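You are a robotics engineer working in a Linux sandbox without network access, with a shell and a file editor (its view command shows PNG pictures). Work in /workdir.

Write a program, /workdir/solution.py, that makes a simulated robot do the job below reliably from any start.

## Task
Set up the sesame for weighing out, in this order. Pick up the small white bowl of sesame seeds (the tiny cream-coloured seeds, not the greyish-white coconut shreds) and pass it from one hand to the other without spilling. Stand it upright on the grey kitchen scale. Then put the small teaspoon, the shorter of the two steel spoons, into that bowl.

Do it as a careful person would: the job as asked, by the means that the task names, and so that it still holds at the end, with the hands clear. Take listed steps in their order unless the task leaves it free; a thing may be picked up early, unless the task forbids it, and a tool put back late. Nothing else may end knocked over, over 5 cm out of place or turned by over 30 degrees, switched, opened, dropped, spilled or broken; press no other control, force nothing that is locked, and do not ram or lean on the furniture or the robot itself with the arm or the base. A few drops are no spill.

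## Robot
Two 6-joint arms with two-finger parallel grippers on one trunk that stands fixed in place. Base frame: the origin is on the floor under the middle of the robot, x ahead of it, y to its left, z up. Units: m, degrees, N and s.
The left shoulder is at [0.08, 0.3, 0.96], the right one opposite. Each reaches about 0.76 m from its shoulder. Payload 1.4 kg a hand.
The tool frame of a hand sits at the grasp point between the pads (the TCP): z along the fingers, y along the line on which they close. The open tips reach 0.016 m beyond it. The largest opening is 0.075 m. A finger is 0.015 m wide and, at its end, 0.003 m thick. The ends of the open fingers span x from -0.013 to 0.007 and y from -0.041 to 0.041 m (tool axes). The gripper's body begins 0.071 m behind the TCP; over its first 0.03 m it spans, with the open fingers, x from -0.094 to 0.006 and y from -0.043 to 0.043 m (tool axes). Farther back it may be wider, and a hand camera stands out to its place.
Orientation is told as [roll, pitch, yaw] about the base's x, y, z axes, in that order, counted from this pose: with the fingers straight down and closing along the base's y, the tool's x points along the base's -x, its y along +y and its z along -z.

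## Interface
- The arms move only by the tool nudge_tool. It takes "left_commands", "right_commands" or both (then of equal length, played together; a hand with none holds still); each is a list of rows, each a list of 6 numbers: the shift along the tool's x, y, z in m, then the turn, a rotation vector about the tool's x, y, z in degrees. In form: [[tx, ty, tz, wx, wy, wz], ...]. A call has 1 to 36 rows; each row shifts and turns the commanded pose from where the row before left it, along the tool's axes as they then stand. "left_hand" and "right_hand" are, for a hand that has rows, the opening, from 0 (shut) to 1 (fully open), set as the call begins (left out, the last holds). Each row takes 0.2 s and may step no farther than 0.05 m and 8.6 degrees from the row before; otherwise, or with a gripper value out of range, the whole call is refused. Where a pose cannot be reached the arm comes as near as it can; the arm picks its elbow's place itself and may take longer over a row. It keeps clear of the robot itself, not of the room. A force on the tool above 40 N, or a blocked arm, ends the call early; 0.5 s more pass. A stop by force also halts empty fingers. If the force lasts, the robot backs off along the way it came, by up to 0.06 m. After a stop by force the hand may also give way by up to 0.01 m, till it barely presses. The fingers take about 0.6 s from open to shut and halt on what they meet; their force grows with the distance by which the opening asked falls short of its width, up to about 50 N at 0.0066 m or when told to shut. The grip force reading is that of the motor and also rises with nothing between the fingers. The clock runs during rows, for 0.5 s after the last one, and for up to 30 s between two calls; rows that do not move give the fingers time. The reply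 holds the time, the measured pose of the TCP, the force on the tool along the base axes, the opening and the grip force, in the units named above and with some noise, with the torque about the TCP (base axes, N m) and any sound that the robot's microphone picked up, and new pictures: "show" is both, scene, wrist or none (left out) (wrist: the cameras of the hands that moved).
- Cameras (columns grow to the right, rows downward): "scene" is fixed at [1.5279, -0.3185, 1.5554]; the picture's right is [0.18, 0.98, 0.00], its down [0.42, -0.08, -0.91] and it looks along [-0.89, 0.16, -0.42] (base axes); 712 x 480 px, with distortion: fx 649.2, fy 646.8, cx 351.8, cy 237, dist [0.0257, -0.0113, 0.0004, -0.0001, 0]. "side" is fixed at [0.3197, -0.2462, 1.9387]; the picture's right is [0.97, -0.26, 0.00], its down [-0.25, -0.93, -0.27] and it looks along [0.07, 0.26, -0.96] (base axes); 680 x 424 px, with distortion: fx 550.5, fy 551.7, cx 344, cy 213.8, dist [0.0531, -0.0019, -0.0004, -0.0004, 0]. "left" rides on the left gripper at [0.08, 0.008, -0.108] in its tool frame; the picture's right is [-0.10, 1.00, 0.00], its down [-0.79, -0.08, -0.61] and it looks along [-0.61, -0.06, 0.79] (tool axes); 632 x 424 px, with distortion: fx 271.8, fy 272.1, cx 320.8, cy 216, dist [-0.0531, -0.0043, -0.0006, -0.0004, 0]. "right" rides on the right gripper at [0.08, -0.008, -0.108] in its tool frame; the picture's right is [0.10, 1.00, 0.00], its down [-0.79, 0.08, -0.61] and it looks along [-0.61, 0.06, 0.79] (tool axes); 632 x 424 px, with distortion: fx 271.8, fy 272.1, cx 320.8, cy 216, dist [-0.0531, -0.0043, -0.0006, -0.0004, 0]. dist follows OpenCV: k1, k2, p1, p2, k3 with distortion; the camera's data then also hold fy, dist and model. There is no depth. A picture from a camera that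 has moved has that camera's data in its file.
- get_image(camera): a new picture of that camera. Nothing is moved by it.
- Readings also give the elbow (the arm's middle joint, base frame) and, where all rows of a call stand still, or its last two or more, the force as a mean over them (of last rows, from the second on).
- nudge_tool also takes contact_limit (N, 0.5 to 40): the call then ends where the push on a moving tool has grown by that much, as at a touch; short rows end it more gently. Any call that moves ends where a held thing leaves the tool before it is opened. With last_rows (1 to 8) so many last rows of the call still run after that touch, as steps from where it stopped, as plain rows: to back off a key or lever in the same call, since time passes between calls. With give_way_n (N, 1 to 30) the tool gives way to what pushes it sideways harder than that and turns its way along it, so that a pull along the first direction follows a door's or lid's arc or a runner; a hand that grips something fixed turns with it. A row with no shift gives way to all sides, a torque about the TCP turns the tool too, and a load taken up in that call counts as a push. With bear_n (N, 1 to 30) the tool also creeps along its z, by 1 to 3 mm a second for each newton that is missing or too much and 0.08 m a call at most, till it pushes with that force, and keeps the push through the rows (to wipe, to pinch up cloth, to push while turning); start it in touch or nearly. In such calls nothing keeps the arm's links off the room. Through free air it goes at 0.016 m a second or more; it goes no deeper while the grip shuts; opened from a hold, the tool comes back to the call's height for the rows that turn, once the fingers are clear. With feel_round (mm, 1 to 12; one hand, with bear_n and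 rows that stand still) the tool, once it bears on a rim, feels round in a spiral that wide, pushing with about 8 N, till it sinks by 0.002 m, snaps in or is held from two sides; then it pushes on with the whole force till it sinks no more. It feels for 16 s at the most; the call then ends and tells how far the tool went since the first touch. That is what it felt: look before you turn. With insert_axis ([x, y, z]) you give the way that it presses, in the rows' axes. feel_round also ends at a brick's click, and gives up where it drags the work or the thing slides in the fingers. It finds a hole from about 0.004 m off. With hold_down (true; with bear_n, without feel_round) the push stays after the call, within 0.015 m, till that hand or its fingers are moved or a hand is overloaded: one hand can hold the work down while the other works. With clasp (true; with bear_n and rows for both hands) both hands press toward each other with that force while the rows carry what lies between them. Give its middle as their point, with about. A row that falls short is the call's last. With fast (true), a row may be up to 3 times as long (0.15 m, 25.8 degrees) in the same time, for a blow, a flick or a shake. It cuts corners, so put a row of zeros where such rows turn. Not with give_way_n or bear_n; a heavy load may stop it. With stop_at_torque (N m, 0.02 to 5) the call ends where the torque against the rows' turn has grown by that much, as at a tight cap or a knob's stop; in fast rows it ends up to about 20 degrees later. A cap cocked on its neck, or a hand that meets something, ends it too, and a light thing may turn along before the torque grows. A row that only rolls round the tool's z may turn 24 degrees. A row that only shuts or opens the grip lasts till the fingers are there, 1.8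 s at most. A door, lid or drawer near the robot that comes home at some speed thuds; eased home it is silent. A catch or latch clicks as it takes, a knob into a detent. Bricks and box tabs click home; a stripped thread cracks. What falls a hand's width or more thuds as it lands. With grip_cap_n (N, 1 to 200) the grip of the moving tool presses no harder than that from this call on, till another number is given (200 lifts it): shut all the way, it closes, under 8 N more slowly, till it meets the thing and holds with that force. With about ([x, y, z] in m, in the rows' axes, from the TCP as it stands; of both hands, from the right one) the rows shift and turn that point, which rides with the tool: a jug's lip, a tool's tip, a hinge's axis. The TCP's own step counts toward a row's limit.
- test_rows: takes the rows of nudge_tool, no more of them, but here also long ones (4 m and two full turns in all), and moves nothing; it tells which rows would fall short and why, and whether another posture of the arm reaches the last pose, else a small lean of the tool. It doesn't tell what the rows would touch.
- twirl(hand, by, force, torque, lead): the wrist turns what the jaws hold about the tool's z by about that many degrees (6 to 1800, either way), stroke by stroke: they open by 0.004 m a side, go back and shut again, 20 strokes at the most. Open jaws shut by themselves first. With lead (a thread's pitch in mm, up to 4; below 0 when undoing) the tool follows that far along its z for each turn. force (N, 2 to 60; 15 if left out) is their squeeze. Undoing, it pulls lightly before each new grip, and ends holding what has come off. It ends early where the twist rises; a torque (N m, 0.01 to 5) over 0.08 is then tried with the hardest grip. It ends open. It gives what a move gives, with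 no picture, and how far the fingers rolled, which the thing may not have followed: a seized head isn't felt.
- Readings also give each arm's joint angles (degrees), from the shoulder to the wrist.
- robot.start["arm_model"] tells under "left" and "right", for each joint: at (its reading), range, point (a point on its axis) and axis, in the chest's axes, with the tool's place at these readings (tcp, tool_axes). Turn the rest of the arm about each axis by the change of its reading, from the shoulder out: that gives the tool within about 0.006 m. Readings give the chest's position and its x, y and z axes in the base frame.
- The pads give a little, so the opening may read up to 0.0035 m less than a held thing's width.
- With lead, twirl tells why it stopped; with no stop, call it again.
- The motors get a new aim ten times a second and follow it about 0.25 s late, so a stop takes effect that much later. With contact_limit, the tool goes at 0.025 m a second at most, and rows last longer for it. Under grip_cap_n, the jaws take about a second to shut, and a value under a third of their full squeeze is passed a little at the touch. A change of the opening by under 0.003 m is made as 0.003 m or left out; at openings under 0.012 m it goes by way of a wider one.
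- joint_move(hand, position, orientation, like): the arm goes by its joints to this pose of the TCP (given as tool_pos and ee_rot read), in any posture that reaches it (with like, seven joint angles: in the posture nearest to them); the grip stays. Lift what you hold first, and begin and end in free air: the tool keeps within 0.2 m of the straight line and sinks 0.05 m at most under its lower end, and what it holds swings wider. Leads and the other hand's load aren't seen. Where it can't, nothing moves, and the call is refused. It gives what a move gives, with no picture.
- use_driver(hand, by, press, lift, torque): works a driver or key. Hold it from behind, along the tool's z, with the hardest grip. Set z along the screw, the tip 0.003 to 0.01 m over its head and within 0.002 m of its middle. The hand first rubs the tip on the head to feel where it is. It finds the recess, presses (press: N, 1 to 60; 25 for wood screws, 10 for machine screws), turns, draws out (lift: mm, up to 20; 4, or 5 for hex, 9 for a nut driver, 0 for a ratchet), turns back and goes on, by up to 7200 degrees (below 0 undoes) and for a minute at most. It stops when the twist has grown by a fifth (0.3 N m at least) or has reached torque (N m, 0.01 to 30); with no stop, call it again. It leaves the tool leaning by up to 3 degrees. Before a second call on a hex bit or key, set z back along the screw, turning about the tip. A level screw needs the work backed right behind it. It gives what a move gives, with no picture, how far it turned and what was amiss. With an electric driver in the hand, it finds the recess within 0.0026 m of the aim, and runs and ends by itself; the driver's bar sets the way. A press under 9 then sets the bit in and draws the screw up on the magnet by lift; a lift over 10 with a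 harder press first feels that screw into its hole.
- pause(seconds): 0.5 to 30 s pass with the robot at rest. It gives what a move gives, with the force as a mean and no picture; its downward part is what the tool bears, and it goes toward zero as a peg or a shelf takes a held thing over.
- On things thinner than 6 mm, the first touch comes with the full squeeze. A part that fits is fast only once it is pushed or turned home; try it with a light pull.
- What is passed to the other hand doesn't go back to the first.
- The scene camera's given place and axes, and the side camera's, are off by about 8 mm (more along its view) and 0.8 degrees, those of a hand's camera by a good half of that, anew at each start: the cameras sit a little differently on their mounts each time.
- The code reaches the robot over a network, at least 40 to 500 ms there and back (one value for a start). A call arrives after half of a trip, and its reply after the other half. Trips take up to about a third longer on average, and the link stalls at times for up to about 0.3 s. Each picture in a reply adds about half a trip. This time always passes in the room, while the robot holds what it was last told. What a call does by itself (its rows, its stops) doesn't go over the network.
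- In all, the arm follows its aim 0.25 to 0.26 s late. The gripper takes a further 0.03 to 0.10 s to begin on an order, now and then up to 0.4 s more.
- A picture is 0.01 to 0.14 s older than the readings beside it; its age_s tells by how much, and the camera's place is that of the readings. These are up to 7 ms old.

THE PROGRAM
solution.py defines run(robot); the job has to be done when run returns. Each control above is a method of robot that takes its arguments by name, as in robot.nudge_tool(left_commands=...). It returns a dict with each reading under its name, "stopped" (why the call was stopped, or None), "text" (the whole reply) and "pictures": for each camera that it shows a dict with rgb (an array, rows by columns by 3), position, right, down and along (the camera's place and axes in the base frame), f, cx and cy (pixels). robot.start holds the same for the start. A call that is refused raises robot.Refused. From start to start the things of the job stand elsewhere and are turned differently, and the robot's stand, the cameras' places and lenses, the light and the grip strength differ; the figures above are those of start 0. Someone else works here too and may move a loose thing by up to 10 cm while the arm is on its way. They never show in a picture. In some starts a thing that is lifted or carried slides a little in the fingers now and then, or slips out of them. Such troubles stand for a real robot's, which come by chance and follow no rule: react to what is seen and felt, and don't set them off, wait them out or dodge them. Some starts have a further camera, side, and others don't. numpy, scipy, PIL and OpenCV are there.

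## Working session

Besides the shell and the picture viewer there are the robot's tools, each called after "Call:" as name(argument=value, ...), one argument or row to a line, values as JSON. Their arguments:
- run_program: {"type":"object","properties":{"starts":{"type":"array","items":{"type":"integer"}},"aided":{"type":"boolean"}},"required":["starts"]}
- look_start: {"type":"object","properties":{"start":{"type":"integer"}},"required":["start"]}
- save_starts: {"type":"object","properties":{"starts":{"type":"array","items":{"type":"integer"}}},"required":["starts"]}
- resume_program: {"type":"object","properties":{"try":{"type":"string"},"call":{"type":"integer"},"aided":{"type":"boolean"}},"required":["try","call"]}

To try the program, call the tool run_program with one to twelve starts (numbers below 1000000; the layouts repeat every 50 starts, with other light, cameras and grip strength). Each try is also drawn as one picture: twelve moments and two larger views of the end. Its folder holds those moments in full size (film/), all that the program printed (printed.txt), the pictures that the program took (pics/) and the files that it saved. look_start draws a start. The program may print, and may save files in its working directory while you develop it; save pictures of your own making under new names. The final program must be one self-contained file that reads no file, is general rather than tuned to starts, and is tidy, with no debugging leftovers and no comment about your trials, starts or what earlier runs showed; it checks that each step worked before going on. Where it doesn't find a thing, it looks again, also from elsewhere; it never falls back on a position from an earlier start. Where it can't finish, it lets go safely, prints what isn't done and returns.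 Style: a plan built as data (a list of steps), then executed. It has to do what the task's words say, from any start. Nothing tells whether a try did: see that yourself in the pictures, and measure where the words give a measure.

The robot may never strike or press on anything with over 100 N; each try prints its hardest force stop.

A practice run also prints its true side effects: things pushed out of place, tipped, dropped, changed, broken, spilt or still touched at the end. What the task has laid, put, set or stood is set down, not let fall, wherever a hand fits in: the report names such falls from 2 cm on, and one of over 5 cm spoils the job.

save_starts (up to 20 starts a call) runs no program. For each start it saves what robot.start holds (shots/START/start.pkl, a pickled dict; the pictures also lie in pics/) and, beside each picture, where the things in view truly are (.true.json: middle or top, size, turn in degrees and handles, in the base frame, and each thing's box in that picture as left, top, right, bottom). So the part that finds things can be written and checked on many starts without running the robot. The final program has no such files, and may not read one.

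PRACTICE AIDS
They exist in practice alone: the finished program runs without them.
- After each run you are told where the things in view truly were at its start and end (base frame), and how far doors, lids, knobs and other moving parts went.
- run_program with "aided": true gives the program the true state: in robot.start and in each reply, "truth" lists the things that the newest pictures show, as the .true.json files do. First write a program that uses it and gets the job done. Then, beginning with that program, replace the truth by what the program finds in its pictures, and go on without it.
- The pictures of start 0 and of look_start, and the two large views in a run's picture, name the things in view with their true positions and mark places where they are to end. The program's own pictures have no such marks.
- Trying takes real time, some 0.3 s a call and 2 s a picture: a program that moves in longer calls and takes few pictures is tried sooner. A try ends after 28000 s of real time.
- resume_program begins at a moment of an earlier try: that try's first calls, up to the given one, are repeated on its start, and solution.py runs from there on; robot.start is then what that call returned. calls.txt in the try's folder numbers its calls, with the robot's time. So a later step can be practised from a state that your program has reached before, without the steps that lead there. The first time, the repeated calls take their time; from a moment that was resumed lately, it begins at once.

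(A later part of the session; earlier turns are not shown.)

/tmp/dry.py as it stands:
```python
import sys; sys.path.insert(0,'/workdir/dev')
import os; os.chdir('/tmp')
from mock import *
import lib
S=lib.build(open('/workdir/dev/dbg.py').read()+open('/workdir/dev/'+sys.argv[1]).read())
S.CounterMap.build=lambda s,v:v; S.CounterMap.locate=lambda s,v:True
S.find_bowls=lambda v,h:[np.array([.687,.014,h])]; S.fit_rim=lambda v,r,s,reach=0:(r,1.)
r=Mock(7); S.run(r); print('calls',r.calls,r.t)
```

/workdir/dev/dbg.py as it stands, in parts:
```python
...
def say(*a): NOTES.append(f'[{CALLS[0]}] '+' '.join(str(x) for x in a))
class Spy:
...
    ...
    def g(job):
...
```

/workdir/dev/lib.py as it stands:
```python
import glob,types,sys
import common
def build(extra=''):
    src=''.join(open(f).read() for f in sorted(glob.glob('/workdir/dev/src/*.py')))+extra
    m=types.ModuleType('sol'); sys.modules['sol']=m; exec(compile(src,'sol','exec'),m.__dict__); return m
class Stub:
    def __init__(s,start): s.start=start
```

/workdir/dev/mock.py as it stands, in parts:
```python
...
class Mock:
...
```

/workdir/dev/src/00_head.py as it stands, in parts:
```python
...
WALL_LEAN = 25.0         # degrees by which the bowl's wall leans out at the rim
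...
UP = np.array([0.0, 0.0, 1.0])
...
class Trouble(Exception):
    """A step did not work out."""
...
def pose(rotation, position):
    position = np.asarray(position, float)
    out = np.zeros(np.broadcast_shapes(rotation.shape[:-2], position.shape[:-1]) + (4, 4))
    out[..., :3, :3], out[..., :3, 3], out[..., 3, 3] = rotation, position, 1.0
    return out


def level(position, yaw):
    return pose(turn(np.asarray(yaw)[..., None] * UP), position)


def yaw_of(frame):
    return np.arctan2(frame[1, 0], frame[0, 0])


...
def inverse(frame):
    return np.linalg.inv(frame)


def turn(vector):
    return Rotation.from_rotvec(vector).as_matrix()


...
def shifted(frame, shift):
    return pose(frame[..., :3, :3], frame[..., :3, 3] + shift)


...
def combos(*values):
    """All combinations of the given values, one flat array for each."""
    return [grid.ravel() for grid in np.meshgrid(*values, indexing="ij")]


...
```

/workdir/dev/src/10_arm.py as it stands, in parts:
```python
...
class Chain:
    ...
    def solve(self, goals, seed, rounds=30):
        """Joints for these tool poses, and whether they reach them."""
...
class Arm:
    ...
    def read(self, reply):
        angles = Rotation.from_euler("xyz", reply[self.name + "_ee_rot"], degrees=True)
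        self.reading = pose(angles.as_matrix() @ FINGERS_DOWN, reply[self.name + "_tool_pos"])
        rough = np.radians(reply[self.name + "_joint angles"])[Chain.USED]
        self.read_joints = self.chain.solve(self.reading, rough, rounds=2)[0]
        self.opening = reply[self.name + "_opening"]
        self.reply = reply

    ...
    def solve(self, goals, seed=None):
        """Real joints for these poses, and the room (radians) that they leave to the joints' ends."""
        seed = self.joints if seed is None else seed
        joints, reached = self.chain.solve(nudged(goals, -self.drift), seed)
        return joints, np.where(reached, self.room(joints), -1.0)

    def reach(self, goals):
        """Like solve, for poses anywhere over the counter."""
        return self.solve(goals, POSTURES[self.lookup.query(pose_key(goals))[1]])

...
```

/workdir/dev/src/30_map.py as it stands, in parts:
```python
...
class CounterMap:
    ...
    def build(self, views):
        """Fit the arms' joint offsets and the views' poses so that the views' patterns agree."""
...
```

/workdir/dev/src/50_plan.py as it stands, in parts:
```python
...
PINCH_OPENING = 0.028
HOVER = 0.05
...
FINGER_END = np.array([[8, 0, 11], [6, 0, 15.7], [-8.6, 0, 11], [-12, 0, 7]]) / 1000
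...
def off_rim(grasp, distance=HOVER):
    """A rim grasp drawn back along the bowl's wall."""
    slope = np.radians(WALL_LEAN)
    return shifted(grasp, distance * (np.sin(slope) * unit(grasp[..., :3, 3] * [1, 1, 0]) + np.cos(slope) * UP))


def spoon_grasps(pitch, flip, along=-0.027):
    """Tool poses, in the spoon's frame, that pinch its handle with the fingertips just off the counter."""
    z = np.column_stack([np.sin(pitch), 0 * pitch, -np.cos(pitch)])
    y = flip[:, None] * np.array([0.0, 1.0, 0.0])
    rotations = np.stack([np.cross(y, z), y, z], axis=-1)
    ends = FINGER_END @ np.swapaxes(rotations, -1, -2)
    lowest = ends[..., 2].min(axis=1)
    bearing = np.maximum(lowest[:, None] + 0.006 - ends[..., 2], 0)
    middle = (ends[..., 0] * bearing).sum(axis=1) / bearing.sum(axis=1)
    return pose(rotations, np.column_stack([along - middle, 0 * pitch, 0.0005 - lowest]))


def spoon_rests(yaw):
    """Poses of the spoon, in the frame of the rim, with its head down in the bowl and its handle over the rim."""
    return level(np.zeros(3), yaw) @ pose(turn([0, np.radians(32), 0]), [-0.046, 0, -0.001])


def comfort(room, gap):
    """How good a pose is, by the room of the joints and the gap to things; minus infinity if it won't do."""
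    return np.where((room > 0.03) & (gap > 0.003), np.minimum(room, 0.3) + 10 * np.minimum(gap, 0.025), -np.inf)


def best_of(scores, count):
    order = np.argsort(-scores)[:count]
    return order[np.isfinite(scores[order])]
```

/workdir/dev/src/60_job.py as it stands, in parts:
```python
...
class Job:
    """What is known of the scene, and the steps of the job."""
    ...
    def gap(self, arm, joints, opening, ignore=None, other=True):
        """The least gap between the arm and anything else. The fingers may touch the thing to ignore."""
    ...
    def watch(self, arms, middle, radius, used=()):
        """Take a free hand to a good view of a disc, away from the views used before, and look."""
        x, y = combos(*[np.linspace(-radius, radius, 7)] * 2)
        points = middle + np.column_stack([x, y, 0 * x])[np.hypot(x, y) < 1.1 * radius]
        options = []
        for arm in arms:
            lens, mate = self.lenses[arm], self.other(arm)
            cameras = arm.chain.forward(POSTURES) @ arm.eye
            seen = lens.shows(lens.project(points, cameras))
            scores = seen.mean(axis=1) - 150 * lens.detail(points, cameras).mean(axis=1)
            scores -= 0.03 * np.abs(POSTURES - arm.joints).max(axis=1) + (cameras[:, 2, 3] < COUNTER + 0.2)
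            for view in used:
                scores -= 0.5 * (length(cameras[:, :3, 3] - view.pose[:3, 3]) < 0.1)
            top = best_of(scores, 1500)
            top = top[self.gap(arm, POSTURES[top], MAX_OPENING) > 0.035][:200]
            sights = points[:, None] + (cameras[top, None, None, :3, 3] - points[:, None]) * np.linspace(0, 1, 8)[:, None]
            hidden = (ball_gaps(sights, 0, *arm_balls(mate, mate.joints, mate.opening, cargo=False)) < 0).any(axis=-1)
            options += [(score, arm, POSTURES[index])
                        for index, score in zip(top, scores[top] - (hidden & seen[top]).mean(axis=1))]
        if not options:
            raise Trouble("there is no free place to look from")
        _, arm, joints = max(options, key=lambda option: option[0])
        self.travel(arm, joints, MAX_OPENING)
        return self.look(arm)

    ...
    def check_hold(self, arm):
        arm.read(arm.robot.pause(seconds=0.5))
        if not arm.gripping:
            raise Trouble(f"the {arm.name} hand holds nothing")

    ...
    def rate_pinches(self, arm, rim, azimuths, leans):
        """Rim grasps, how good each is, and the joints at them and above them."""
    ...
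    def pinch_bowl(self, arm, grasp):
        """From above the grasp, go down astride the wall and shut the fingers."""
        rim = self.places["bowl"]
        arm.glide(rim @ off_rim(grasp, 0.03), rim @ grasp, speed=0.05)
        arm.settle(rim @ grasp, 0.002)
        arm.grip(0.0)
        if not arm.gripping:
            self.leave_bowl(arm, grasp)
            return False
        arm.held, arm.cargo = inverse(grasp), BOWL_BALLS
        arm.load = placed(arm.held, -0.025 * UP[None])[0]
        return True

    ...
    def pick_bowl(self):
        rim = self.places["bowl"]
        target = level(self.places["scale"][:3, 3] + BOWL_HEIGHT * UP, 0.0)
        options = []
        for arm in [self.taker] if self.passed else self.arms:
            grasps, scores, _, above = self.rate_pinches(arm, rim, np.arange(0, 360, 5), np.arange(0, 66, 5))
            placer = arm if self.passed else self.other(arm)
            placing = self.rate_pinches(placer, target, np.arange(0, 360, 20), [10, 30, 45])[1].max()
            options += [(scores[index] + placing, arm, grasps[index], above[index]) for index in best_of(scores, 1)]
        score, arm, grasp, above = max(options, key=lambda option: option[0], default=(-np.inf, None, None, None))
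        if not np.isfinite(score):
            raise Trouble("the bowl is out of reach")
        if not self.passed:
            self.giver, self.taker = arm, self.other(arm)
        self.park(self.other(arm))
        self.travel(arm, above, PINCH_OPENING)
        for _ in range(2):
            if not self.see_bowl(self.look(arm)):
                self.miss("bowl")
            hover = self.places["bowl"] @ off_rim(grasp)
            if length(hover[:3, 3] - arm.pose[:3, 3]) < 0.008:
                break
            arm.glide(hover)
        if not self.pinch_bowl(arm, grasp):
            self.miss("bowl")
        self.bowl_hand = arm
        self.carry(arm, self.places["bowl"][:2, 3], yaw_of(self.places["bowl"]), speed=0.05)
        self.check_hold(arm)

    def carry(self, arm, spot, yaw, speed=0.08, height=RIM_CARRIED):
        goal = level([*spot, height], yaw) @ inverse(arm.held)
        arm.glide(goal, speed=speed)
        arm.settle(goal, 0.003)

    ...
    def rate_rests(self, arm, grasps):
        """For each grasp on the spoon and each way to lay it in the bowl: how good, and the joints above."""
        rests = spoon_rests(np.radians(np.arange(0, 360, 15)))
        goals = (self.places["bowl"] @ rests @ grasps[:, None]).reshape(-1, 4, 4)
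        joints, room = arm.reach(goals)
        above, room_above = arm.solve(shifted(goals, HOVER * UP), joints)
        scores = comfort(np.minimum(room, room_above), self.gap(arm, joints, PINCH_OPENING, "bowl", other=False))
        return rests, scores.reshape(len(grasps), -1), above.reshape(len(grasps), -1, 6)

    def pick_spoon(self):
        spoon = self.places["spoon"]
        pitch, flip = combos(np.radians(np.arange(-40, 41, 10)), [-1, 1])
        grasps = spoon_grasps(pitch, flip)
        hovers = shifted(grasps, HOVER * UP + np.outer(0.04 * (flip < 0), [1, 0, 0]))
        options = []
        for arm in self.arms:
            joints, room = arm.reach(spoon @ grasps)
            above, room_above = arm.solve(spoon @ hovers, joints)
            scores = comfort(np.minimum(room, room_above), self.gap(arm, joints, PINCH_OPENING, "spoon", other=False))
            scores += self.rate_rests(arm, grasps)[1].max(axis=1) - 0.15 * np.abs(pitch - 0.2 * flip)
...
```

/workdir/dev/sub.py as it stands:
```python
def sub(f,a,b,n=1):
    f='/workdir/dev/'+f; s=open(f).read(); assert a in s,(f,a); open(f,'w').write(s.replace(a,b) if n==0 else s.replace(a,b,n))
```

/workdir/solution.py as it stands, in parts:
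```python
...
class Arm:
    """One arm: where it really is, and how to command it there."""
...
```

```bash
    def get_image(s,**a): return s.note(s.robot.get_image(**a),'image',a)
    def pause(s,**a): return s.note(s.robot.pause(**a),'pause',a)
def state(a): return f'{a.name[0]} p={a.pose[:3,3]} q={np.round(np.degrees(a.joints)).astype(int)} F={a.reply[a.name+"_contact_force"]} o={a.opening}'
def things(spy):
    return ' '.join(f"{k.split()[-1]}={t['centre']},y{t.get('yaw')},t{t.get('tilt')},z{t.get('foot_top_z')}" for k,t in spy.fresh.items() if k in('sesame bowl','teaspoon','kitchen scale'))
def wrap(cls,name,after):
    f=getattr(cls,name)
    def g(s,*a,**k):
        try: r=f(s,*a,**k)
        except Trouble as t: say(name,'TROUBLE',t); raise
        after(s,r,*a,**k); return r
    setattr(cls,name,g)
def err(a,goal): d=difference(goal,a.pose); return f'err={np.round(d[:3]*1e3,1)} {np.round(np.degrees(d[3:]),1)}'
wrap(Arm,'settle',lambda s,r,goal,*a:say('settle',state(s),err(s,goal)))
wrap(Arm,'glide',lambda s,r,*g,**k:say('glide',state(s),err(s,g[-1])))
wrap(Arm,'grip',lambda s,r,o:say('grip',o,state(s)))
wrap(Job,'travel',lambda s,r,a,*x:say('travel',state(a)))
wrap(Job,'look',lambda s,v,a:say('look',a.name,getattr(v,'matches',0),'drift',np.round(a.drift[:3]*1e3,1),np.round(np.degrees(a.drift[3:]),1),things(a.robot)))
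wrap(Job,'see_bowl',lambda s,r,v:say('see_bowl',r,round(s.last_share,2),s.places['bowl'][:3,3],'tilt',np.round(np.degrees(s.places['bowl'][:2,2]),1)))
wrap(Job,'note',lambda s,r,n,f:say('note',n,None if f is None else (f[:3,3],round(np.degrees(yaw_of(f)))),round(float(getattr(find_scale,'best',0) if n=='scale' else getattr(s,'last_share',0)),2)))
def staged(step):
    act=step.act
    def g(job):
        JOB[:]=[job]; say('=====',step.words,'t',job.arms[0].robot.t); t=time.time(); act(job); say('      took',round(time.time()-t,1))
    step.act=g
JOB=[]
for step in PLAN: staged(step)
plain_run=run
def run(robot):
    try: plain_run(Spy(robot))
    finally:
        open('notes.txt','w').write('\n'.join(NOTES)+'\n'); pickle.dump(LOG,open('log.pkl','wb'))
        if JOB: pickle.dump({a.name:(a.offsets,a.eye) for a in JOB[0].arms}|{'map':(JOB[0].map.pattern,JOB[0].map.known)},open('cal.pkl','wb'))
E
cat > dry.py <<'E'
import sys; sys.path.insert(0,'/workdir/dev')
import os; os.chdir('/tmp')
from mock import *
import lib,io,contextlib
def dry(n,verbose=False):
    S=lib.build(open('/workdir/dev/dbg.py').read()); T=load(n)[1]
    def lv(t,z): return S.level([*t['centre'][:2],z],np.radians(t['yaw']))
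    b=np.array(T['sesame bowl']['centre']); w=T.get('walnut bowl',{'centre':np.array(T['walnut piece']['centre'])*0+b+[.007,.115,0]})['centre']
    if abs(T['sesame bowl']['yaw']+90)>2: w=[.694,.129,0]
    S.CounterMap.build=lambda s,v:v; S.CounterMap.locate=lambda s,v:False; S.find_fingers=lambda a,v:None
    B=[np.array([*x[:2],.9485]) for x in(b,w,np.array(w)+[.05,-.216,0])]
    S.find_bowls=lambda v,h:list(B) if h<.95 else []; S.creaminess=lambda v,m:1.*(m is B[0]); S.fit_rim=lambda v,r,s,reach=0:(r,1.)
    S.find_scale=lambda v,*a:lv(T['kitchen scale'],.918); S.find_spoon=lambda v,*a:lv(T['teaspoon'],.9); S.refit_spoon=lambda v,s,r:(s,1.)
    S.spoon_in_bowl=lambda *a:True
    r=Mock(n); t=time.time(); o=io.StringIO()
    with contextlib.redirect_stdout(o): S.run(r)
    g=[l.split('grip 0.0 ')[1].split(' F=')[0] for l in S.NOTES if 'grip 0.0 ' in l]
    print(n,r.calls,round(r.t),round(time.time()-t),o.getvalue()[:300].replace('\n',' | ').replace(': the sesame bowl stands on the scale with the teaspoon in it.',''),[x[0]+x.split('q=')[1] for x in g],flush=True)
    if verbose: print('\n'.join(S.NOTES))
if __name__=='__main__':
    for n in sys.argv[1:]:
        if n!='-v': dry(int(n),'-v' in sys.argv)
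E
timeout 250 python3 dry.py 7 -v | cut -c1-200
```

```text
7 98 138 6 Could not pick up the bowl: the right arm cannot reach along its way. | Could not pick up the teaspoon: the teaspoon is out of reach. | Could not pick up the teaspoon: the teaspoon is out o
[0] ===== map the counter t 0.0
[38] note scale (array([ 0.516, -0.109,  0.918]), 179) 0.0
[38] note bowl (array([0.687 , 0.014 , 0.9485]), 0) 0.0
[38] note spoon (array([0.461, 0.132, 0.9  ]), 33) 0.0
[38]       took 0.2
[38] ===== pick up the bowl t 59.8
[39] travel r p=[ 0.6513 -0.0485  0.9862] q=[ 28  54  38  40 120  56] F=[0.2, -0.2, 0.3] o=0.028
[41] look right 0 drift [0. 0. 0.] [0. 0. 0.] bowl=[0.687, 0.014, 0.925],y-90.0,t0,z[0.9, 0.949] scale=[0.516, -0.109, 0.909],y179.0,t0,z[0.9, 0.918] teaspoon=[0.461, 0.132, 0.907],y33.0,t0,z[0.9, 0.9
[41] see_bowl True 1.0 [0.687  0.014  0.9485] tilt [0. 0.]
[42] glide r p=[ 0.6616 -0.0302  0.9407] q=[ 29  60  37  35 121  57] F=[0.2, -0.2, 0.3] o=0.028 err=[-0.8 -1.2  2.3] [-0.1  0.2  0.3]
[43] settle r p=[ 0.6602 -0.0323  0.9447] q=[ 29  60  38  36 121  57] F=[0.2, -0.2, 0.3] o=0.028 err=[ 0.6  0.8 -1.6] [ 0.1 -0.1 -0.2]
[44] grip 0.0 r p=[ 0.6602 -0.0323  0.9447] q=[ 29  60  38  36 121  57] F=[0.2, -0.2, 0.3] o=0.003
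[44] glide TROUBLE the right arm cannot reach along its way
[46] ===== pass the bowl to the other hand t 69.8
[47] glide r p=[0.4593 0.0183 1.0017] q=[ 48  22  88  31 135  76] F=[0.2, -0.2, 0.3] o=0.003 err=[ -5.4  -3.9 -18.6] [-3.   3.1  1.1]
[49] settle r p=[0.4544 0.0153 0.9848] q=[ 48  23  88  33 134  75] F=[0.2, -0.2, 0.3] o=0.003 err=[-0.5 -0.8 -1.7] [-0.3  0.3  0.1]
[50] travel l p=[0.4814 0.1313 1.027 ] q=[13 33 55 71 70 20] F=[-1.0, 0.5, 0.1] o=0.028
[52] look left 0 drift [0. 0. 0.] [0. 0. 0.] bowl=[0.687, 0.014, 0.925],y-90.0,t0,z[0.9, 0.949] scale=[0.516, -0.109, 0.909],y179.0,t0,z[0.9, 0.918] teaspoon=[0.461, 0.132, 0.907],y33.0,t0,z[0.9, 0.91
[53] see_bowl True 1.0 [0.4805 0.0607 0.9906] tilt [-0.3 -0.3]
[54] glide l p=[0.4797 0.1131 0.9873] q=[15 30 68 59 72 23] F=[-1.0, 0.5, 0.1] o=0.028 err=[ 0.9  0.2 -1.9] [-0.1  0.2 -0.3]
[55] settle l p=[0.4812 0.1134 0.9841] q=[15 31 68 59 71 22] F=[-1.0, 0.5, 0.1] o=0.028 err=[-0.6 -0.1  1.3] [ 0.1 -0.1  0.2]
[56] grip 0.0 l p=[0.4812 0.1134 0.9841] q=[15 31 68 59 71 22] F=[-1.0, 0.5, 0.1] o=0.003
[59] grip 0.022 r p=[0.4476 0.0105 0.9704] q=[ 48  24  88  34 133  74] F=[0.2, -0.2, 0.3] o=0.022
[60] glide r p=[ 0.4356 -0.0095  1.0169] q=[ 48  19  85  44 133  73] F=[0.2, -0.2, 0.3] o=0.022 err=[ 3.4  3.4 -0.2] [ 0.8 -1.  -0.5]
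[61]       took 1.3
[61] ===== stand the bowl on the scale t 92.9
[62] travel r p=[ 0.3669 -0.3822  1.1179] q=[-15   0  75  76  90   0] F=[0.2, -0.2, 0.3] o=0.075
[63] glide l p=[ 0.4893 -0.0753  0.9963] q=[ 40  46  42  61 100  81] F=[-1.0, 0.5, 0.1] o=0.003 err=[ -6.5   6.9 -13.2] [ 2.3  2.3 -0.5]
[65] settle l p=[ 0.4832 -0.0694  0.9843] q=[ 40  46  43  63 100  80] F=[-1.0, 0.5, 0.1] o=0.003 err=[-0.5  1.  -1.3] [0.2 0.3 0. ]
[66] travel r p=[ 0.439  -0.3476  1.048 ] q=[-21  12  82  76  72 100] F=[0.2, -0.2, 0.3] o=0.075
[68] look right 0 drift [0. 0. 0.] [0. 0. 0.] bowl=[0.687, 0.014, 0.925],y-90.0,t0,z[0.9, 0.949] scale=[0.516, -0.109, 0.909],y179.0,t0,z[0.9, 0.918] teaspoon=[0.461, 0.132, 0.907],y33.0,t0,z[0.9, 0.9
[69] see_bowl True 1.0 [ 0.5164 -0.11    0.9901] tilt [-0.3  0.2]
[69] note scale (array([ 0.516, -0.109,  0.918]), 179) 0.0
[70] glide l p=[ 0.4852 -0.0701  0.9817] q=[ 40  44  49  58 100  80] F=[-1.0, 0.5, 0.1] o=0.003 err=[ -2.5   1.7 -12.7] [ 1.3  1.5 -0. ]
[71] settle l p=[ 0.4842 -0.0698  0.9711] q=[ 40  45  49  59 100  80] F=[-1.0, 0.5, 0.1] o=0.003 err=[-1.4  1.4 -2. ] [ 0.4  0.5 -0. ]
[72] glide l p=[ 0.4856 -0.0707  0.9696] q=[ 40  44  52  56 100  80] F=[-1.0, 0.5, 0.1] o=0.003 err=[-2.8  2.3 -9.5] [ 1.2  1.3 -0. ]
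[73] glide l p=[ 0.4778 -0.0634  0.9473] q=[ 40  45  52  58 100  80] F=[-1.0, 0.5, 0.1] o=0.003 err=[ 4.9 -5.1 12.8] [-2.  -1.7  0.2]
[75] grip 0.022 l p=[ 0.4726 -0.058   0.935 ] q=[ 40  46  53  59 101  79] F=[-1.0, 0.5, 0.1] o=0.022
[76] glide l p=[ 0.46   -0.0416  0.9844] q=[ 39  42  48  68 101  78] F=[-1.0, 0.5, 0.1] o=0.022 err=[ 2.1 -3.2 -2.4] [-0.4 -0.3  0.2]
[76] note bowl (array([ 0.516 , -0.109 ,  0.9665]), 40) 1.0
[78] look right 0 drift [0. 0. 0.] [0. 0. 0.] bowl=[0.687, 0.014, 0.925],y-90.0,t0,z[0.9, 0.949] scale=[0.516, -0.109, 0.909],y179.0,t0,z[0.9, 0.918] teaspoon=[0.461, 0.132, 0.907],y33.0,t0,z[0.9, 0.9
[78] see_bowl True 1.0 [ 0.516  -0.109   0.9665] tilt [0. 0.]
[78]       took 0.7
[78] ===== pick up the teaspoon t 123.7
[81] grip 0.022 l p=[ 0.46   -0.0416  0.9844] q=[ 39  42  48  68 101  78] F=[-1.0, 0.5, 0.1] o=0.022
[82] ===== pick up the teaspoon t 127.7
[84] ===== pick up the teaspoon t 127.7
[86] ===== pick up the teaspoon t 127.7
[88] ===== pick up the teaspoon t 127.7
[90] ===== pick up the teaspoon t 127.7
[92] ===== pick up the teaspoon t 127.7
[94] ===== pick up the teaspoon t 127.7
[97] travel l p=[0.3671 0.3822 1.1149] q=[-15   0  75  76  90   0] F=[-1.0, 0.5, 0.1] o=0.075
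[98] travel r p=[ 0.3676 -0.3829  1.1184] q=[-15   0  75  76  90   0] F=[0.2, -0.2, 0.3] o=0.075
```

```bash
cd /workdir/dev && python3 - <<'E'
from sub import sub
sub('src/60_job.py','''        self.carry(arm, self.places["bowl"][:2, 3], yaw_of(self.places["bowl"]), speed=0.05)
        self.check_hold(arm)
''','''        rim = self.places["bowl"]
        lift = (RIM_CARRIED - rim[2, 3]) / np.cos(np.radians(WALL_LEAN))
        self.carry(arm, (rim @ off_rim(grasp, lift) @ arm.held)[:2, 3], yaw_of(rim), speed=0.05)
        self.check_hold(arm)
''')
sub('dry.py',"    S.spoon_in_bowl=","    S.BOWL_WEIGHT=0.; S.Arm.STICKING=S.Arm.STICKING*.1; S.spoon_in_bowl=")
E
cat > /tmp/b.py <<'E'
import sys; sys.path.insert(0,'/workdir/dev')
from mock import *; import lib
np.set_printoptions(precision=3,suppress=True,linewidth=200)
S=lib.build(); j=S.Job(Mock(7)); j.places={'bowl':S.level([.516,-.109,.9665],0.),'scale':S.level([.516,-.109,.918],0.),'spoon':S.level([.461,.132,.9],np.radians(33))}
pitch,flip=S.combos(np.radians(np.arange(-40,41,10)),[-1,1]); g=S.spoon_grasps(pitch,flip); a=j.arms[0]
q,room=a.reach(j.places['spoon']@g); print(g[:,:3,3].T,room,j.gap(a,q,.028,'spoon',False),sep='\n'); print(j.rate_rests(a,g)[1].max(1))
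E
python3 /tmp/b.py
```

```text
[[-0.023 -0.029 -0.026 -0.027 -0.028 -0.027 -0.031 -0.024 -0.031 -0.023 -0.03  -0.023 -0.027 -0.026 -0.027 -0.028 -0.025 -0.031]
 [-0.    -0.    -0.    -0.    -0.    -0.    -0.    -0.     0.     0.     0.     0.     0.     0.     0.     0.     0.     0.   ]
 [ 0.016  0.014  0.017  0.014  0.017  0.014  0.017  0.015  0.016  0.016  0.015  0.017  0.014  0.017  0.014  0.017  0.014  0.016]]
[-1.    -1.    -1.    -1.    -1.    -1.    -1.     0.049  0.048  0.212  0.105  0.361  0.15   0.498  0.187  0.626  0.211  0.75 ]
[ 0.027 -0.116  0.043 -0.037  0.049  0.03   0.049  0.043  0.047  0.047  0.043  0.049  0.031  0.049  0.014  0.047 -0.004  0.026]
[-inf -inf -inf -inf -inf -inf -inf -inf -inf -inf -inf -inf -inf -inf -inf -inf -inf -inf]
```

```bash
cd /workdir/dev && cat >> /tmp/b.py <<'E'
rests=S.spoon_rests(np.radians(np.arange(0,360,15))); goals=(j.places['bowl']@rests@g[:,None]).reshape(-1,4,4)
np.set_printoptions(precision=2)
for a in j.arms:
    q,room=a.reach(goals); q2,r2=a.solve(S.shifted(goals,.05*S.UP),q)
    print(a.name,room.reshape(18,-1).max(1),np.minimum(room,r2).reshape(18,-1).max(1),j.gap(a,q,.028,'bowl',False).reshape(18,-1).max(1),sep='\n')
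    q,room=a.reach(j.places['spoon']@g); print(np.degrees(q[::3]).round())
print(goals[200])
E
python3 /tmp/b.py | tail -28
```

```text
 [ 0.016  0.014  0.017  0.014  0.017  0.014  0.017  0.015  0.016  0.016  0.015  0.017  0.014  0.017  0.014  0.017  0.014  0.016]]
[-1.    -1.    -1.    -1.    -1.    -1.    -1.     0.049  0.048  0.212  0.105  0.361  0.15   0.498  0.187  0.626  0.211  0.75 ]
[ 0.027 -0.116  0.043 -0.037  0.049  0.03   0.049  0.043  0.047  0.047  0.043  0.049  0.031  0.049  0.014  0.047 -0.004  0.026]
[-inf -inf -inf -inf -inf -inf -inf -inf -inf -inf -inf -inf -inf -inf -inf -inf -inf -inf]
left
[ 0.81 -1.    0.42 -1.   -1.   -1.   -1.   -1.   -1.   -1.   -1.   -1.   -1.   -1.   -1.   -1.   -1.   -1.  ]
[ 0.64 -1.   -1.   -1.   -1.   -1.   -1.   -1.   -1.   -1.   -1.   -1.   -1.   -1.   -1.   -1.   -1.   -1.  ]
[ 0.   -0.01  0.03  0.01 -0.01  0.02 -0.15  0.04 -0.2   0.03 -0.21 -0.06 -0.14 -0.14 -0.06 -0.21  0.05 -0.16]
[[  16.   66.   22.   88.   56. -118.]
 [  14.   74.   22.   88.   69.   43.]
 [  28.   33.   74.   77.   81. -118.]
 [  21.   41.   63.   76.   90.   54.]
 [  39.   24.   96.   53.  109. -109.]
 [  32.   25.   89.   52.  117.   61.]]
right
[ 1.16 -1.    1.29  0.13  1.01  0.18  0.64  0.2  -1.    0.19 -1.   -1.   -1.   -1.   -1.   -1.    0.06 -1.  ]
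[ 1.16 -1.    1.13  0.13  0.8   0.18  0.29  0.15 -1.   -1.   -1.   -1.   -1.   -1.   -1.   -1.   -1.   -1.  ]
[ 0.   -0.    0.03  0.01  0.05  0.03  0.06  0.05  0.02  0.05 -0.04  0.05  0.09  0.06  0.06 -0.05  0.06  0.06]
[[  47.  104.   22.   88.   79. -118.]
 [  45.  111.   22.   88.   84.   11.]
 [  50.   82.   22.   88.   88. -118.]
 [  47.   95.   22.   88.   90.   14.]
 [  52.   39.   74.   47.   96. -118.]
 [  49.   53.   43.   54.   98.   14.]]
[[-0.42  0.87  0.26  0.55]
 [ 0.73  0.5  -0.46 -0.16]
 [-0.53  0.   -0.85  1.  ]
 [ 0.    0.    0.    1.  ]]
```

```bash
cd /workdir/dev && python3 - <<'E'
from sub import sub
s=open('src/50_plan.py').read()
i=s.index('def spoon_grasps'); k=s.index('def comfort')
s=s[:i]+'''def spoon_grasps(pitch, roll, flip, along=-0.027):
    """Tool poses, in the spoon's frame, that pinch its handle with the fingertips just off the counter."""
    z = np.column_stack([np.sin(pitch), 0 * pitch, -np.cos(pitch)])
    y = np.outer(flip, [0, 1, 0])
    rotations = np.stack([np.cross(y, z), y, z], axis=-1)
    x, _, height = np.moveaxis(FINGER_END @ np.swapaxes(rotations, -1, -2), -1, 0)
    lowest = height.min(axis=1)
    bearing = np.maximum(lowest[:, None] + 0.006 - height, 0)
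    middle = (x * bearing).sum(axis=1) / bearing.sum(axis=1)
    return rolled(roll) @ pose(rotations, np.column_stack([along - middle, 0 * pitch, 0.0005 - lowest]))


def rolled(roll):
    """Turns about the line of the spoon's handle."""
    handle = pose(np.eye(3), [0, 0, 0.005])
    return handle @ pose(turn(np.outer(roll, [1, 0, 0])), np.zeros(3)) @ inverse(handle)


def spoon_rests(yaw, roll):
    """Poses of the spoon, in the frame of the rim, with its head down in the bowl and its handle over the rim."""
    return level(np.zeros(3), yaw) @ pose(turn([0, np.radians(32), 0]), [-0.046, 0, -0.001]) @ rolled(roll)


'''+s[k:]
open('src/50_plan.py','w').write(s)
sub('src/60_job.py','''        rests = spoon_rests(np.radians(np.arange(0, 360, 15)))
''','''        yaw, roll = combos(np.radians(np.arange(0, 360, 20)), np.radians([-45, -30, -15, 0, 15, 30, 45]))
        rests = spoon_rests(yaw, roll)
''')
sub('src/60_job.py','''        return rests, scores.reshape(len(grasps), -1), above.reshape(len(grasps), -1, 6)
''','''        shape = (len(grasps), len(rests))
        return rests, scores.reshape(shape) - 0.2 * np.abs(roll), above.reshape(shape + (6,))
''')
s=open('src/60_job.py').read()
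i=s.index('        pitch, flip = combos(np.radians(np.arange(-40'); k=s.index('        if not options:\n            raise Trouble("the teaspoon is out')
s=s[:i]+'''        pitch, roll, flip = combos(np.radians(np.arange(-40, 41, 10)), np.radians([-24, -12, 0, 12, 24]), [-1, 1])
        grasps = spoon_grasps(pitch, roll, flip)
        hovers = shifted(grasps, HOVER * UP + np.outer(flip < 0, [0.04, 0, 0]))
        options = []
        for arm in self.arms:
            joints, room = arm.reach(spoon @ grasps)
            above, room_above = arm.solve(spoon @ hovers, joints)
            scores = comfort(np.minimum(room, room_above), self.gap(arm, joints, PINCH_OPENING, "spoon", other=False))
            scores -= 0.15 * np.abs(pitch - 0.2 * flip) + 0.6 * np.abs(roll)
            good = best_of(scores, 40)
            if len(good):
                scores[good] += self.rate_rests(arm, grasps[good])[1].max(axis=1)
                options += [(scores[index], arm, grasps[index], above[index]) for index in good[best_of(scores[good], 1)]]
'''+s[k:]
open('src/60_job.py','w').write(s)
sub('dbg.py',"def staged","wrap(Job,'pick_spoon',lambda s,r:say('spoon grasp z',inverse(s.spoon_hand.held)[:3,2]))\ndef staged")
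E
(timeout 280 python3 dry.py $(seq 0 19) > /tmp/d1.txt &  timeout 280 python3 dry.py $(seq 20 39) > /tmp/d2.txt; wait); cat /tmp/d1.txt /tmp/d2.txt | cut -c1-330
```

```text
0 100 164 5 Done |  ['l[19 49 48 57 95 80]', 'r[23 35 61 59 74 30]', 'l[ 16  25  91  36  79 -19]']
1 99 163 6 Done |  ['l[ 22  49  48  60 103  97]', 'r[25 27 75 51 82 45]', 'r[ 55  54  42  61  71 -37]']
2 56 60 9 Could not pick up the bowl: the bowl is out of reach. | Could not pick up the bowl: the bowl is out of reach. | Could not pick up the bowl: the bowl is out of reach. | Could not pick up the bowl: the bowl is out of reach. | Could not pick up the bowl: the bowl is out of reach. | Could not pick up the bowl: th []
3 99 170 6 Done |  ['r[ 24  53  49  30  73 -48]', 'l[23 29 74 42 73 20]', 'l[ 25  31  80  54  88 -58]']
4 101 171 5 Done |  ['l[ 18  53  42  49  74 -64]', 'r[15 31 68 59 71 23]', 'l[  8  34  74  55 100  30]']
5 100 175 6 Done |  ['l[ 27  56  43  33  74 -47]', 'r[15 31 68 59 71 23]', 'l[ 24  22  94  50  85 -71]']
6 101 177 6 Done |  ['l[ 27  57  42  33  74 -47]', 'r[29 35 64 44 77 26]', 'l[18 40 65 56 93  9]']
7 100 175 6 Done |  ['r[ 29  60  37  35 121  57]', 'l[15 31 68 59 71 22]', 'l[ 27  29  81  59 107  59]']
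8 101 176 6 Done |  ['l[ 22  49  48  60  77 -97]', 'r[23 36 61 59 74 29]', 'l[ 12  28  83  54  76 -43]']
9 104 184 5 Done |  ['l[ 32  53  41  60 102  83]', 'r[15 31 68 59 71 23]', 'l[ 25  24 101  10  96 -29]']
10 101 180 5 Done |  ['l[ 27  57  43  33  74 -47]', 'r[23 36 61 59 74 30]', 'l[ 25  43  61  53  88 -37]']
11 100 177 6 Done |  ['l[ 26  57  42  33  74 -47]', 'r[29 35 64 44 77 26]', 'l[12 30 81 54 93 63]']
12 98 165 6 Done |  ['l[ 27  53  42  54  73 -74]', 'r[15 35 63 57 77 37]', 'r[55 58 35 57 89 -1]']
13 102 182 6 Done |  ['l[ 18  54  42  49  74 -64]', 'r[29 35 64 44 77 26]', 'l[ 15  21  94  48  80 -28]']
14 99 157 6 Done |  ['l[19 49 47 57 95 80]', 'r[23 36 61 59 74 30]', 'l[ 20   4 117  29  97  11]']
15 101 179 6 Done |  ['l[ 27  56  43  33  74 -47]', 'r[23 36 61 59 74 30]', 'l[ 27  29  84  47  64 -74]']
16 99 176 7 Done |  ['l[ 27  56  43  33  74 -47]', 'r[23 36 61 59 74 30]', 'r[47 38 69 54 89 -4]']
17 105 192 6 Done |  ['l[ 27  57  42  33  74 -47]', 'r[15 31 68 59 71 22]', 'r[36 34 77 39 91  1]']
18 99 183 6 Done |  ['l[ 27  56  43  33  74 -47]', 'r[23 36 61 59 74 30]', 'r[46 53 45 51 98 35]']
19 101 185 6 Done |  ['l[ 27  57  43  33  74 -47]', 'r[15 31 68 59 71 22]', 'l[ 24  30  81  54 103  39]']
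20 130 153 8 Could not put the teaspoon into the bowl: the right arm finds no free way. | Could not put the teaspoon into the bowl: the right arm finds no free way. | Could not put the teaspoon into the bowl: the right arm finds no free way. | Could not put the teaspoon into the bowl: the right arm finds no free way. |  ['l[ 22 
21 100 179 5 Done |  ['r[ 21  57  39  41 108  54]', 'l[ 9 20 85 51 74 30]', 'l[ 17  33  77  53  80 -28]']
22 115 159 5 Could not check the result and clear the hands: the left arm finds no free way. | Could not check the result and clear the hands: the left arm finds no free way. | Could not check the result and clear the hands: the left arm finds no free way. | Could not check the result and clear the hands: the left arm ['l[ 27  5
23 100 168 6 Done |  ['l[ 8 40 63 50 93 75]', 'r[41 40 54 58 97 73]', 'r[59 55 41 54 90  0]']
24 129 156 8 Could not put the teaspoon into the bowl: the right arm finds no free way. | Could not put the teaspoon into the bowl: the right arm finds no free way. | Could not put the teaspoon into the bowl: the right arm finds no free way. | Could not put the teaspoon into the bowl: the right arm finds no free way. |  ['l[ 27 
25 100 175 6 Done |  ['l[ 24  53  46  35  80 -46]', 'r[29 35 64 44 77 26]', 'l[36 38 71 42 96 10]']
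26 100 176 6 Done |  ['l[ 22  53  47  37  71 -55]', 'r[23 36 61 59 74 30]', 'l[ 21  39  68  59  84 -72]']
27 100 175 6 Done |  ['l[ 27  56  43  33  74 -47]', 'r[23 36 61 59 74 30]', 'l[15 35 73 57 95 70]']
28 100 185 6 Done |  ['l[ 27  56  43  33  74 -47]', 'r[22 40 54 59 80 43]', 'l[ 34  40  64  58  80 -29]']
29 102 186 6 Done |  ['l[ 23  53  47  36  75 -50]', 'r[29 35 64 44 77 26]', 'l[  6  30  81  58  74 -52]']
30 130 160 9 Could not put the teaspoon into the bowl: the right arm finds no free way. | Could not put the teaspoon into the bowl: the right arm finds no free way. | Could not put the teaspoon into the bowl: the right arm finds no free way. | Could not put the teaspoon into the bowl: the right arm finds no free way. |  ['l[ 26 
31 103 179 6 Done |  ['l[ 18  53  42  49  74 -64]', 'r[15 31 68 59 71 23]', 'l[ 15  21  94  47  82 -23]']
32 102 178 6 Done |  ['l[ 27  56  43  33  74 -47]', 'r[15 31 68 59 71 23]', 'r[ 38  44  64  35  75 -19]']
33 101 169 6 Done |  ['r[22 52 41 59 99 78]', 'l[23 36 61 59 74 30]', 'l[ 27  33  78  42  76 -25]']
34 101 175 6 Done |  ['l[ 23  53  47  36  75 -50]', 'r[29 35 64 44 77 26]', 'l[ 12  29  87  41  79 -92]']
35 102 189 6 Done |  ['l[ 27  57  42  33  74 -47]', 'r[23 36 61 59 74 30]', 'l[ 28  43  59  62  93 -40]']
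36 102 181 6 Done |  ['l[ 22  53  47  37  71 -55]', 'r[15 31 68 59 71 23]', 'l[ 25  16 100  58  82 -52]']
37 100 170 6 Done |  ['l[ 27  52  42  54  73 -74]', 'r[15 35 63 57 77 37]', 'l[25 22 91 58 95 29]']
38 101 174 6 Done |  ['l[ 28  52  41  62 101  93]', 'r[22 40 54 59 80 43]', 'l[ 26  36  73  56  64 -58]']
39 100 178 6 Done |  ['l[ 27  56  43  33  74 -47]', 'r[23 36 61 59 74 30]', 'l[ 22  42  63  52  87 -39]']
```

```bash
cd /workdir/dev && cat > /tmp/b.py <<'E'
import sys; sys.path.insert(0,'/workdir/dev')
from mock import *; import lib
np.set_printoptions(precision=3,suppress=True,linewidth=200)
S=lib.build(); j=S.Job(Mock(2)); j.places={'bowl':S.level([.687,-.086,.9485],0.),'scale':S.level([.445,-.339,.918],0.),'spoon':S.level([.572,-.033,.9],np.radians(-104))}
j.other_bowls=[S.level([.694,.029,.9485],0.),S.level([.744,-.187,.9485],0.)]
for a in j.arms:
    az,le=np.arange(0,360,5),np.arange(0,76,5)
    g,sc,q,ab=j.rate_pinches(a,j.places['bowl'],az,le); A,L,F=S.combos(az,le,[-1,1])
    room=a.reach(j.places['bowl']@g)[1]; gap=j.gap(a,q,.028,'bowl',False)
    for k in S.best_of(sc,3): print(a.name,A[k],L[k],F[k],sc[k],room[k],gap[k],np.degrees(q[k]).round())
    for k in np.argsort(-np.minimum(room,.1)-5*np.minimum(gap,.02))[:4]: print('   ',a.name,A[k],L[k],F[k],room[k],gap[k],np.degrees(q[k]).round())
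    t=S.level([.445,-.339,.9665],0.); g,sc,q,ab=j.rate_pinches(a,t,az,le)
    for k in S.best_of(sc,3): print('place',a.name,A[k],L[k],F[k],sc[k],np.degrees(q[k]).round())
E
python3 /tmp/b.py
```

```text
    left 195 60 -1 0.17474729006659495 -0.0035410937001867857 [ 31.  66.  32.  22.  63. -43.]
    left 195 65 -1 0.3586534292229355 -0.00547480909767515 [ 30.  63.  43.  12.  59. -42.]
    left 190 60 -1 0.07558091968785585 -0.0025403758095196016 [ 29.  69.  26.  27.  58. -47.]
    left 190 65 -1 0.28240921146203457 -0.008067387443854657 [ 28.  65.  38.  16.  53. -45.]
place left 170 65 -1 0.03359913221517877 [ 58.  68.  28.  20.  61. -40.]
place left 70 65 1 0.03163252351236706 [ 60.  67.  29.  19. 116.  39.]
place left 175 65 -1 0.021702803553934502 [ 59.  67.  30.  17.  67. -37.]
right 165 35 1 0.45348421033618125 0.3835304277652526 0.023565725797578436 [ 21.  53.  44.  43.  75. -57.]
right 170 35 1 0.45348421033618125 0.3738408942309436 0.023565725797578436 [ 20.  53.  43.  45.  71. -62.]
right 230 35 -1 0.45348421033617903 0.38210763431331596 0.023565725797578214 [ 18.  53.  44.  44. 107.  59.]
    right 230 45 -1 0.610551766389738 0.024518597441390517 [ 20.  48.  57.  31. 118.  60.]
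    right 230 30 -1 0.1975930927515056 0.023134988168156186 [ 16.  58.  33.  52. 102.  59.]
    right 230 35 -1 0.38210763431331596 0.023565725797578214 [ 18.  53.  44.  44. 107.  59.]
    right 230 40 -1 0.5101131526174181 0.024028101875704706 [ 19.  50.  51.  37. 113.  60.]
place right 165 10 1 0.4728052269988401 [  2.  -7. 120.  41.  87. -75.]
place right 130 10 1 0.472805226998839 [ 12.   6. 107.  46. 107. -34.]
place right 175 10 -1 0.47280522699883787 [ -9.  -8. 121.  42.  98.  86.]
```

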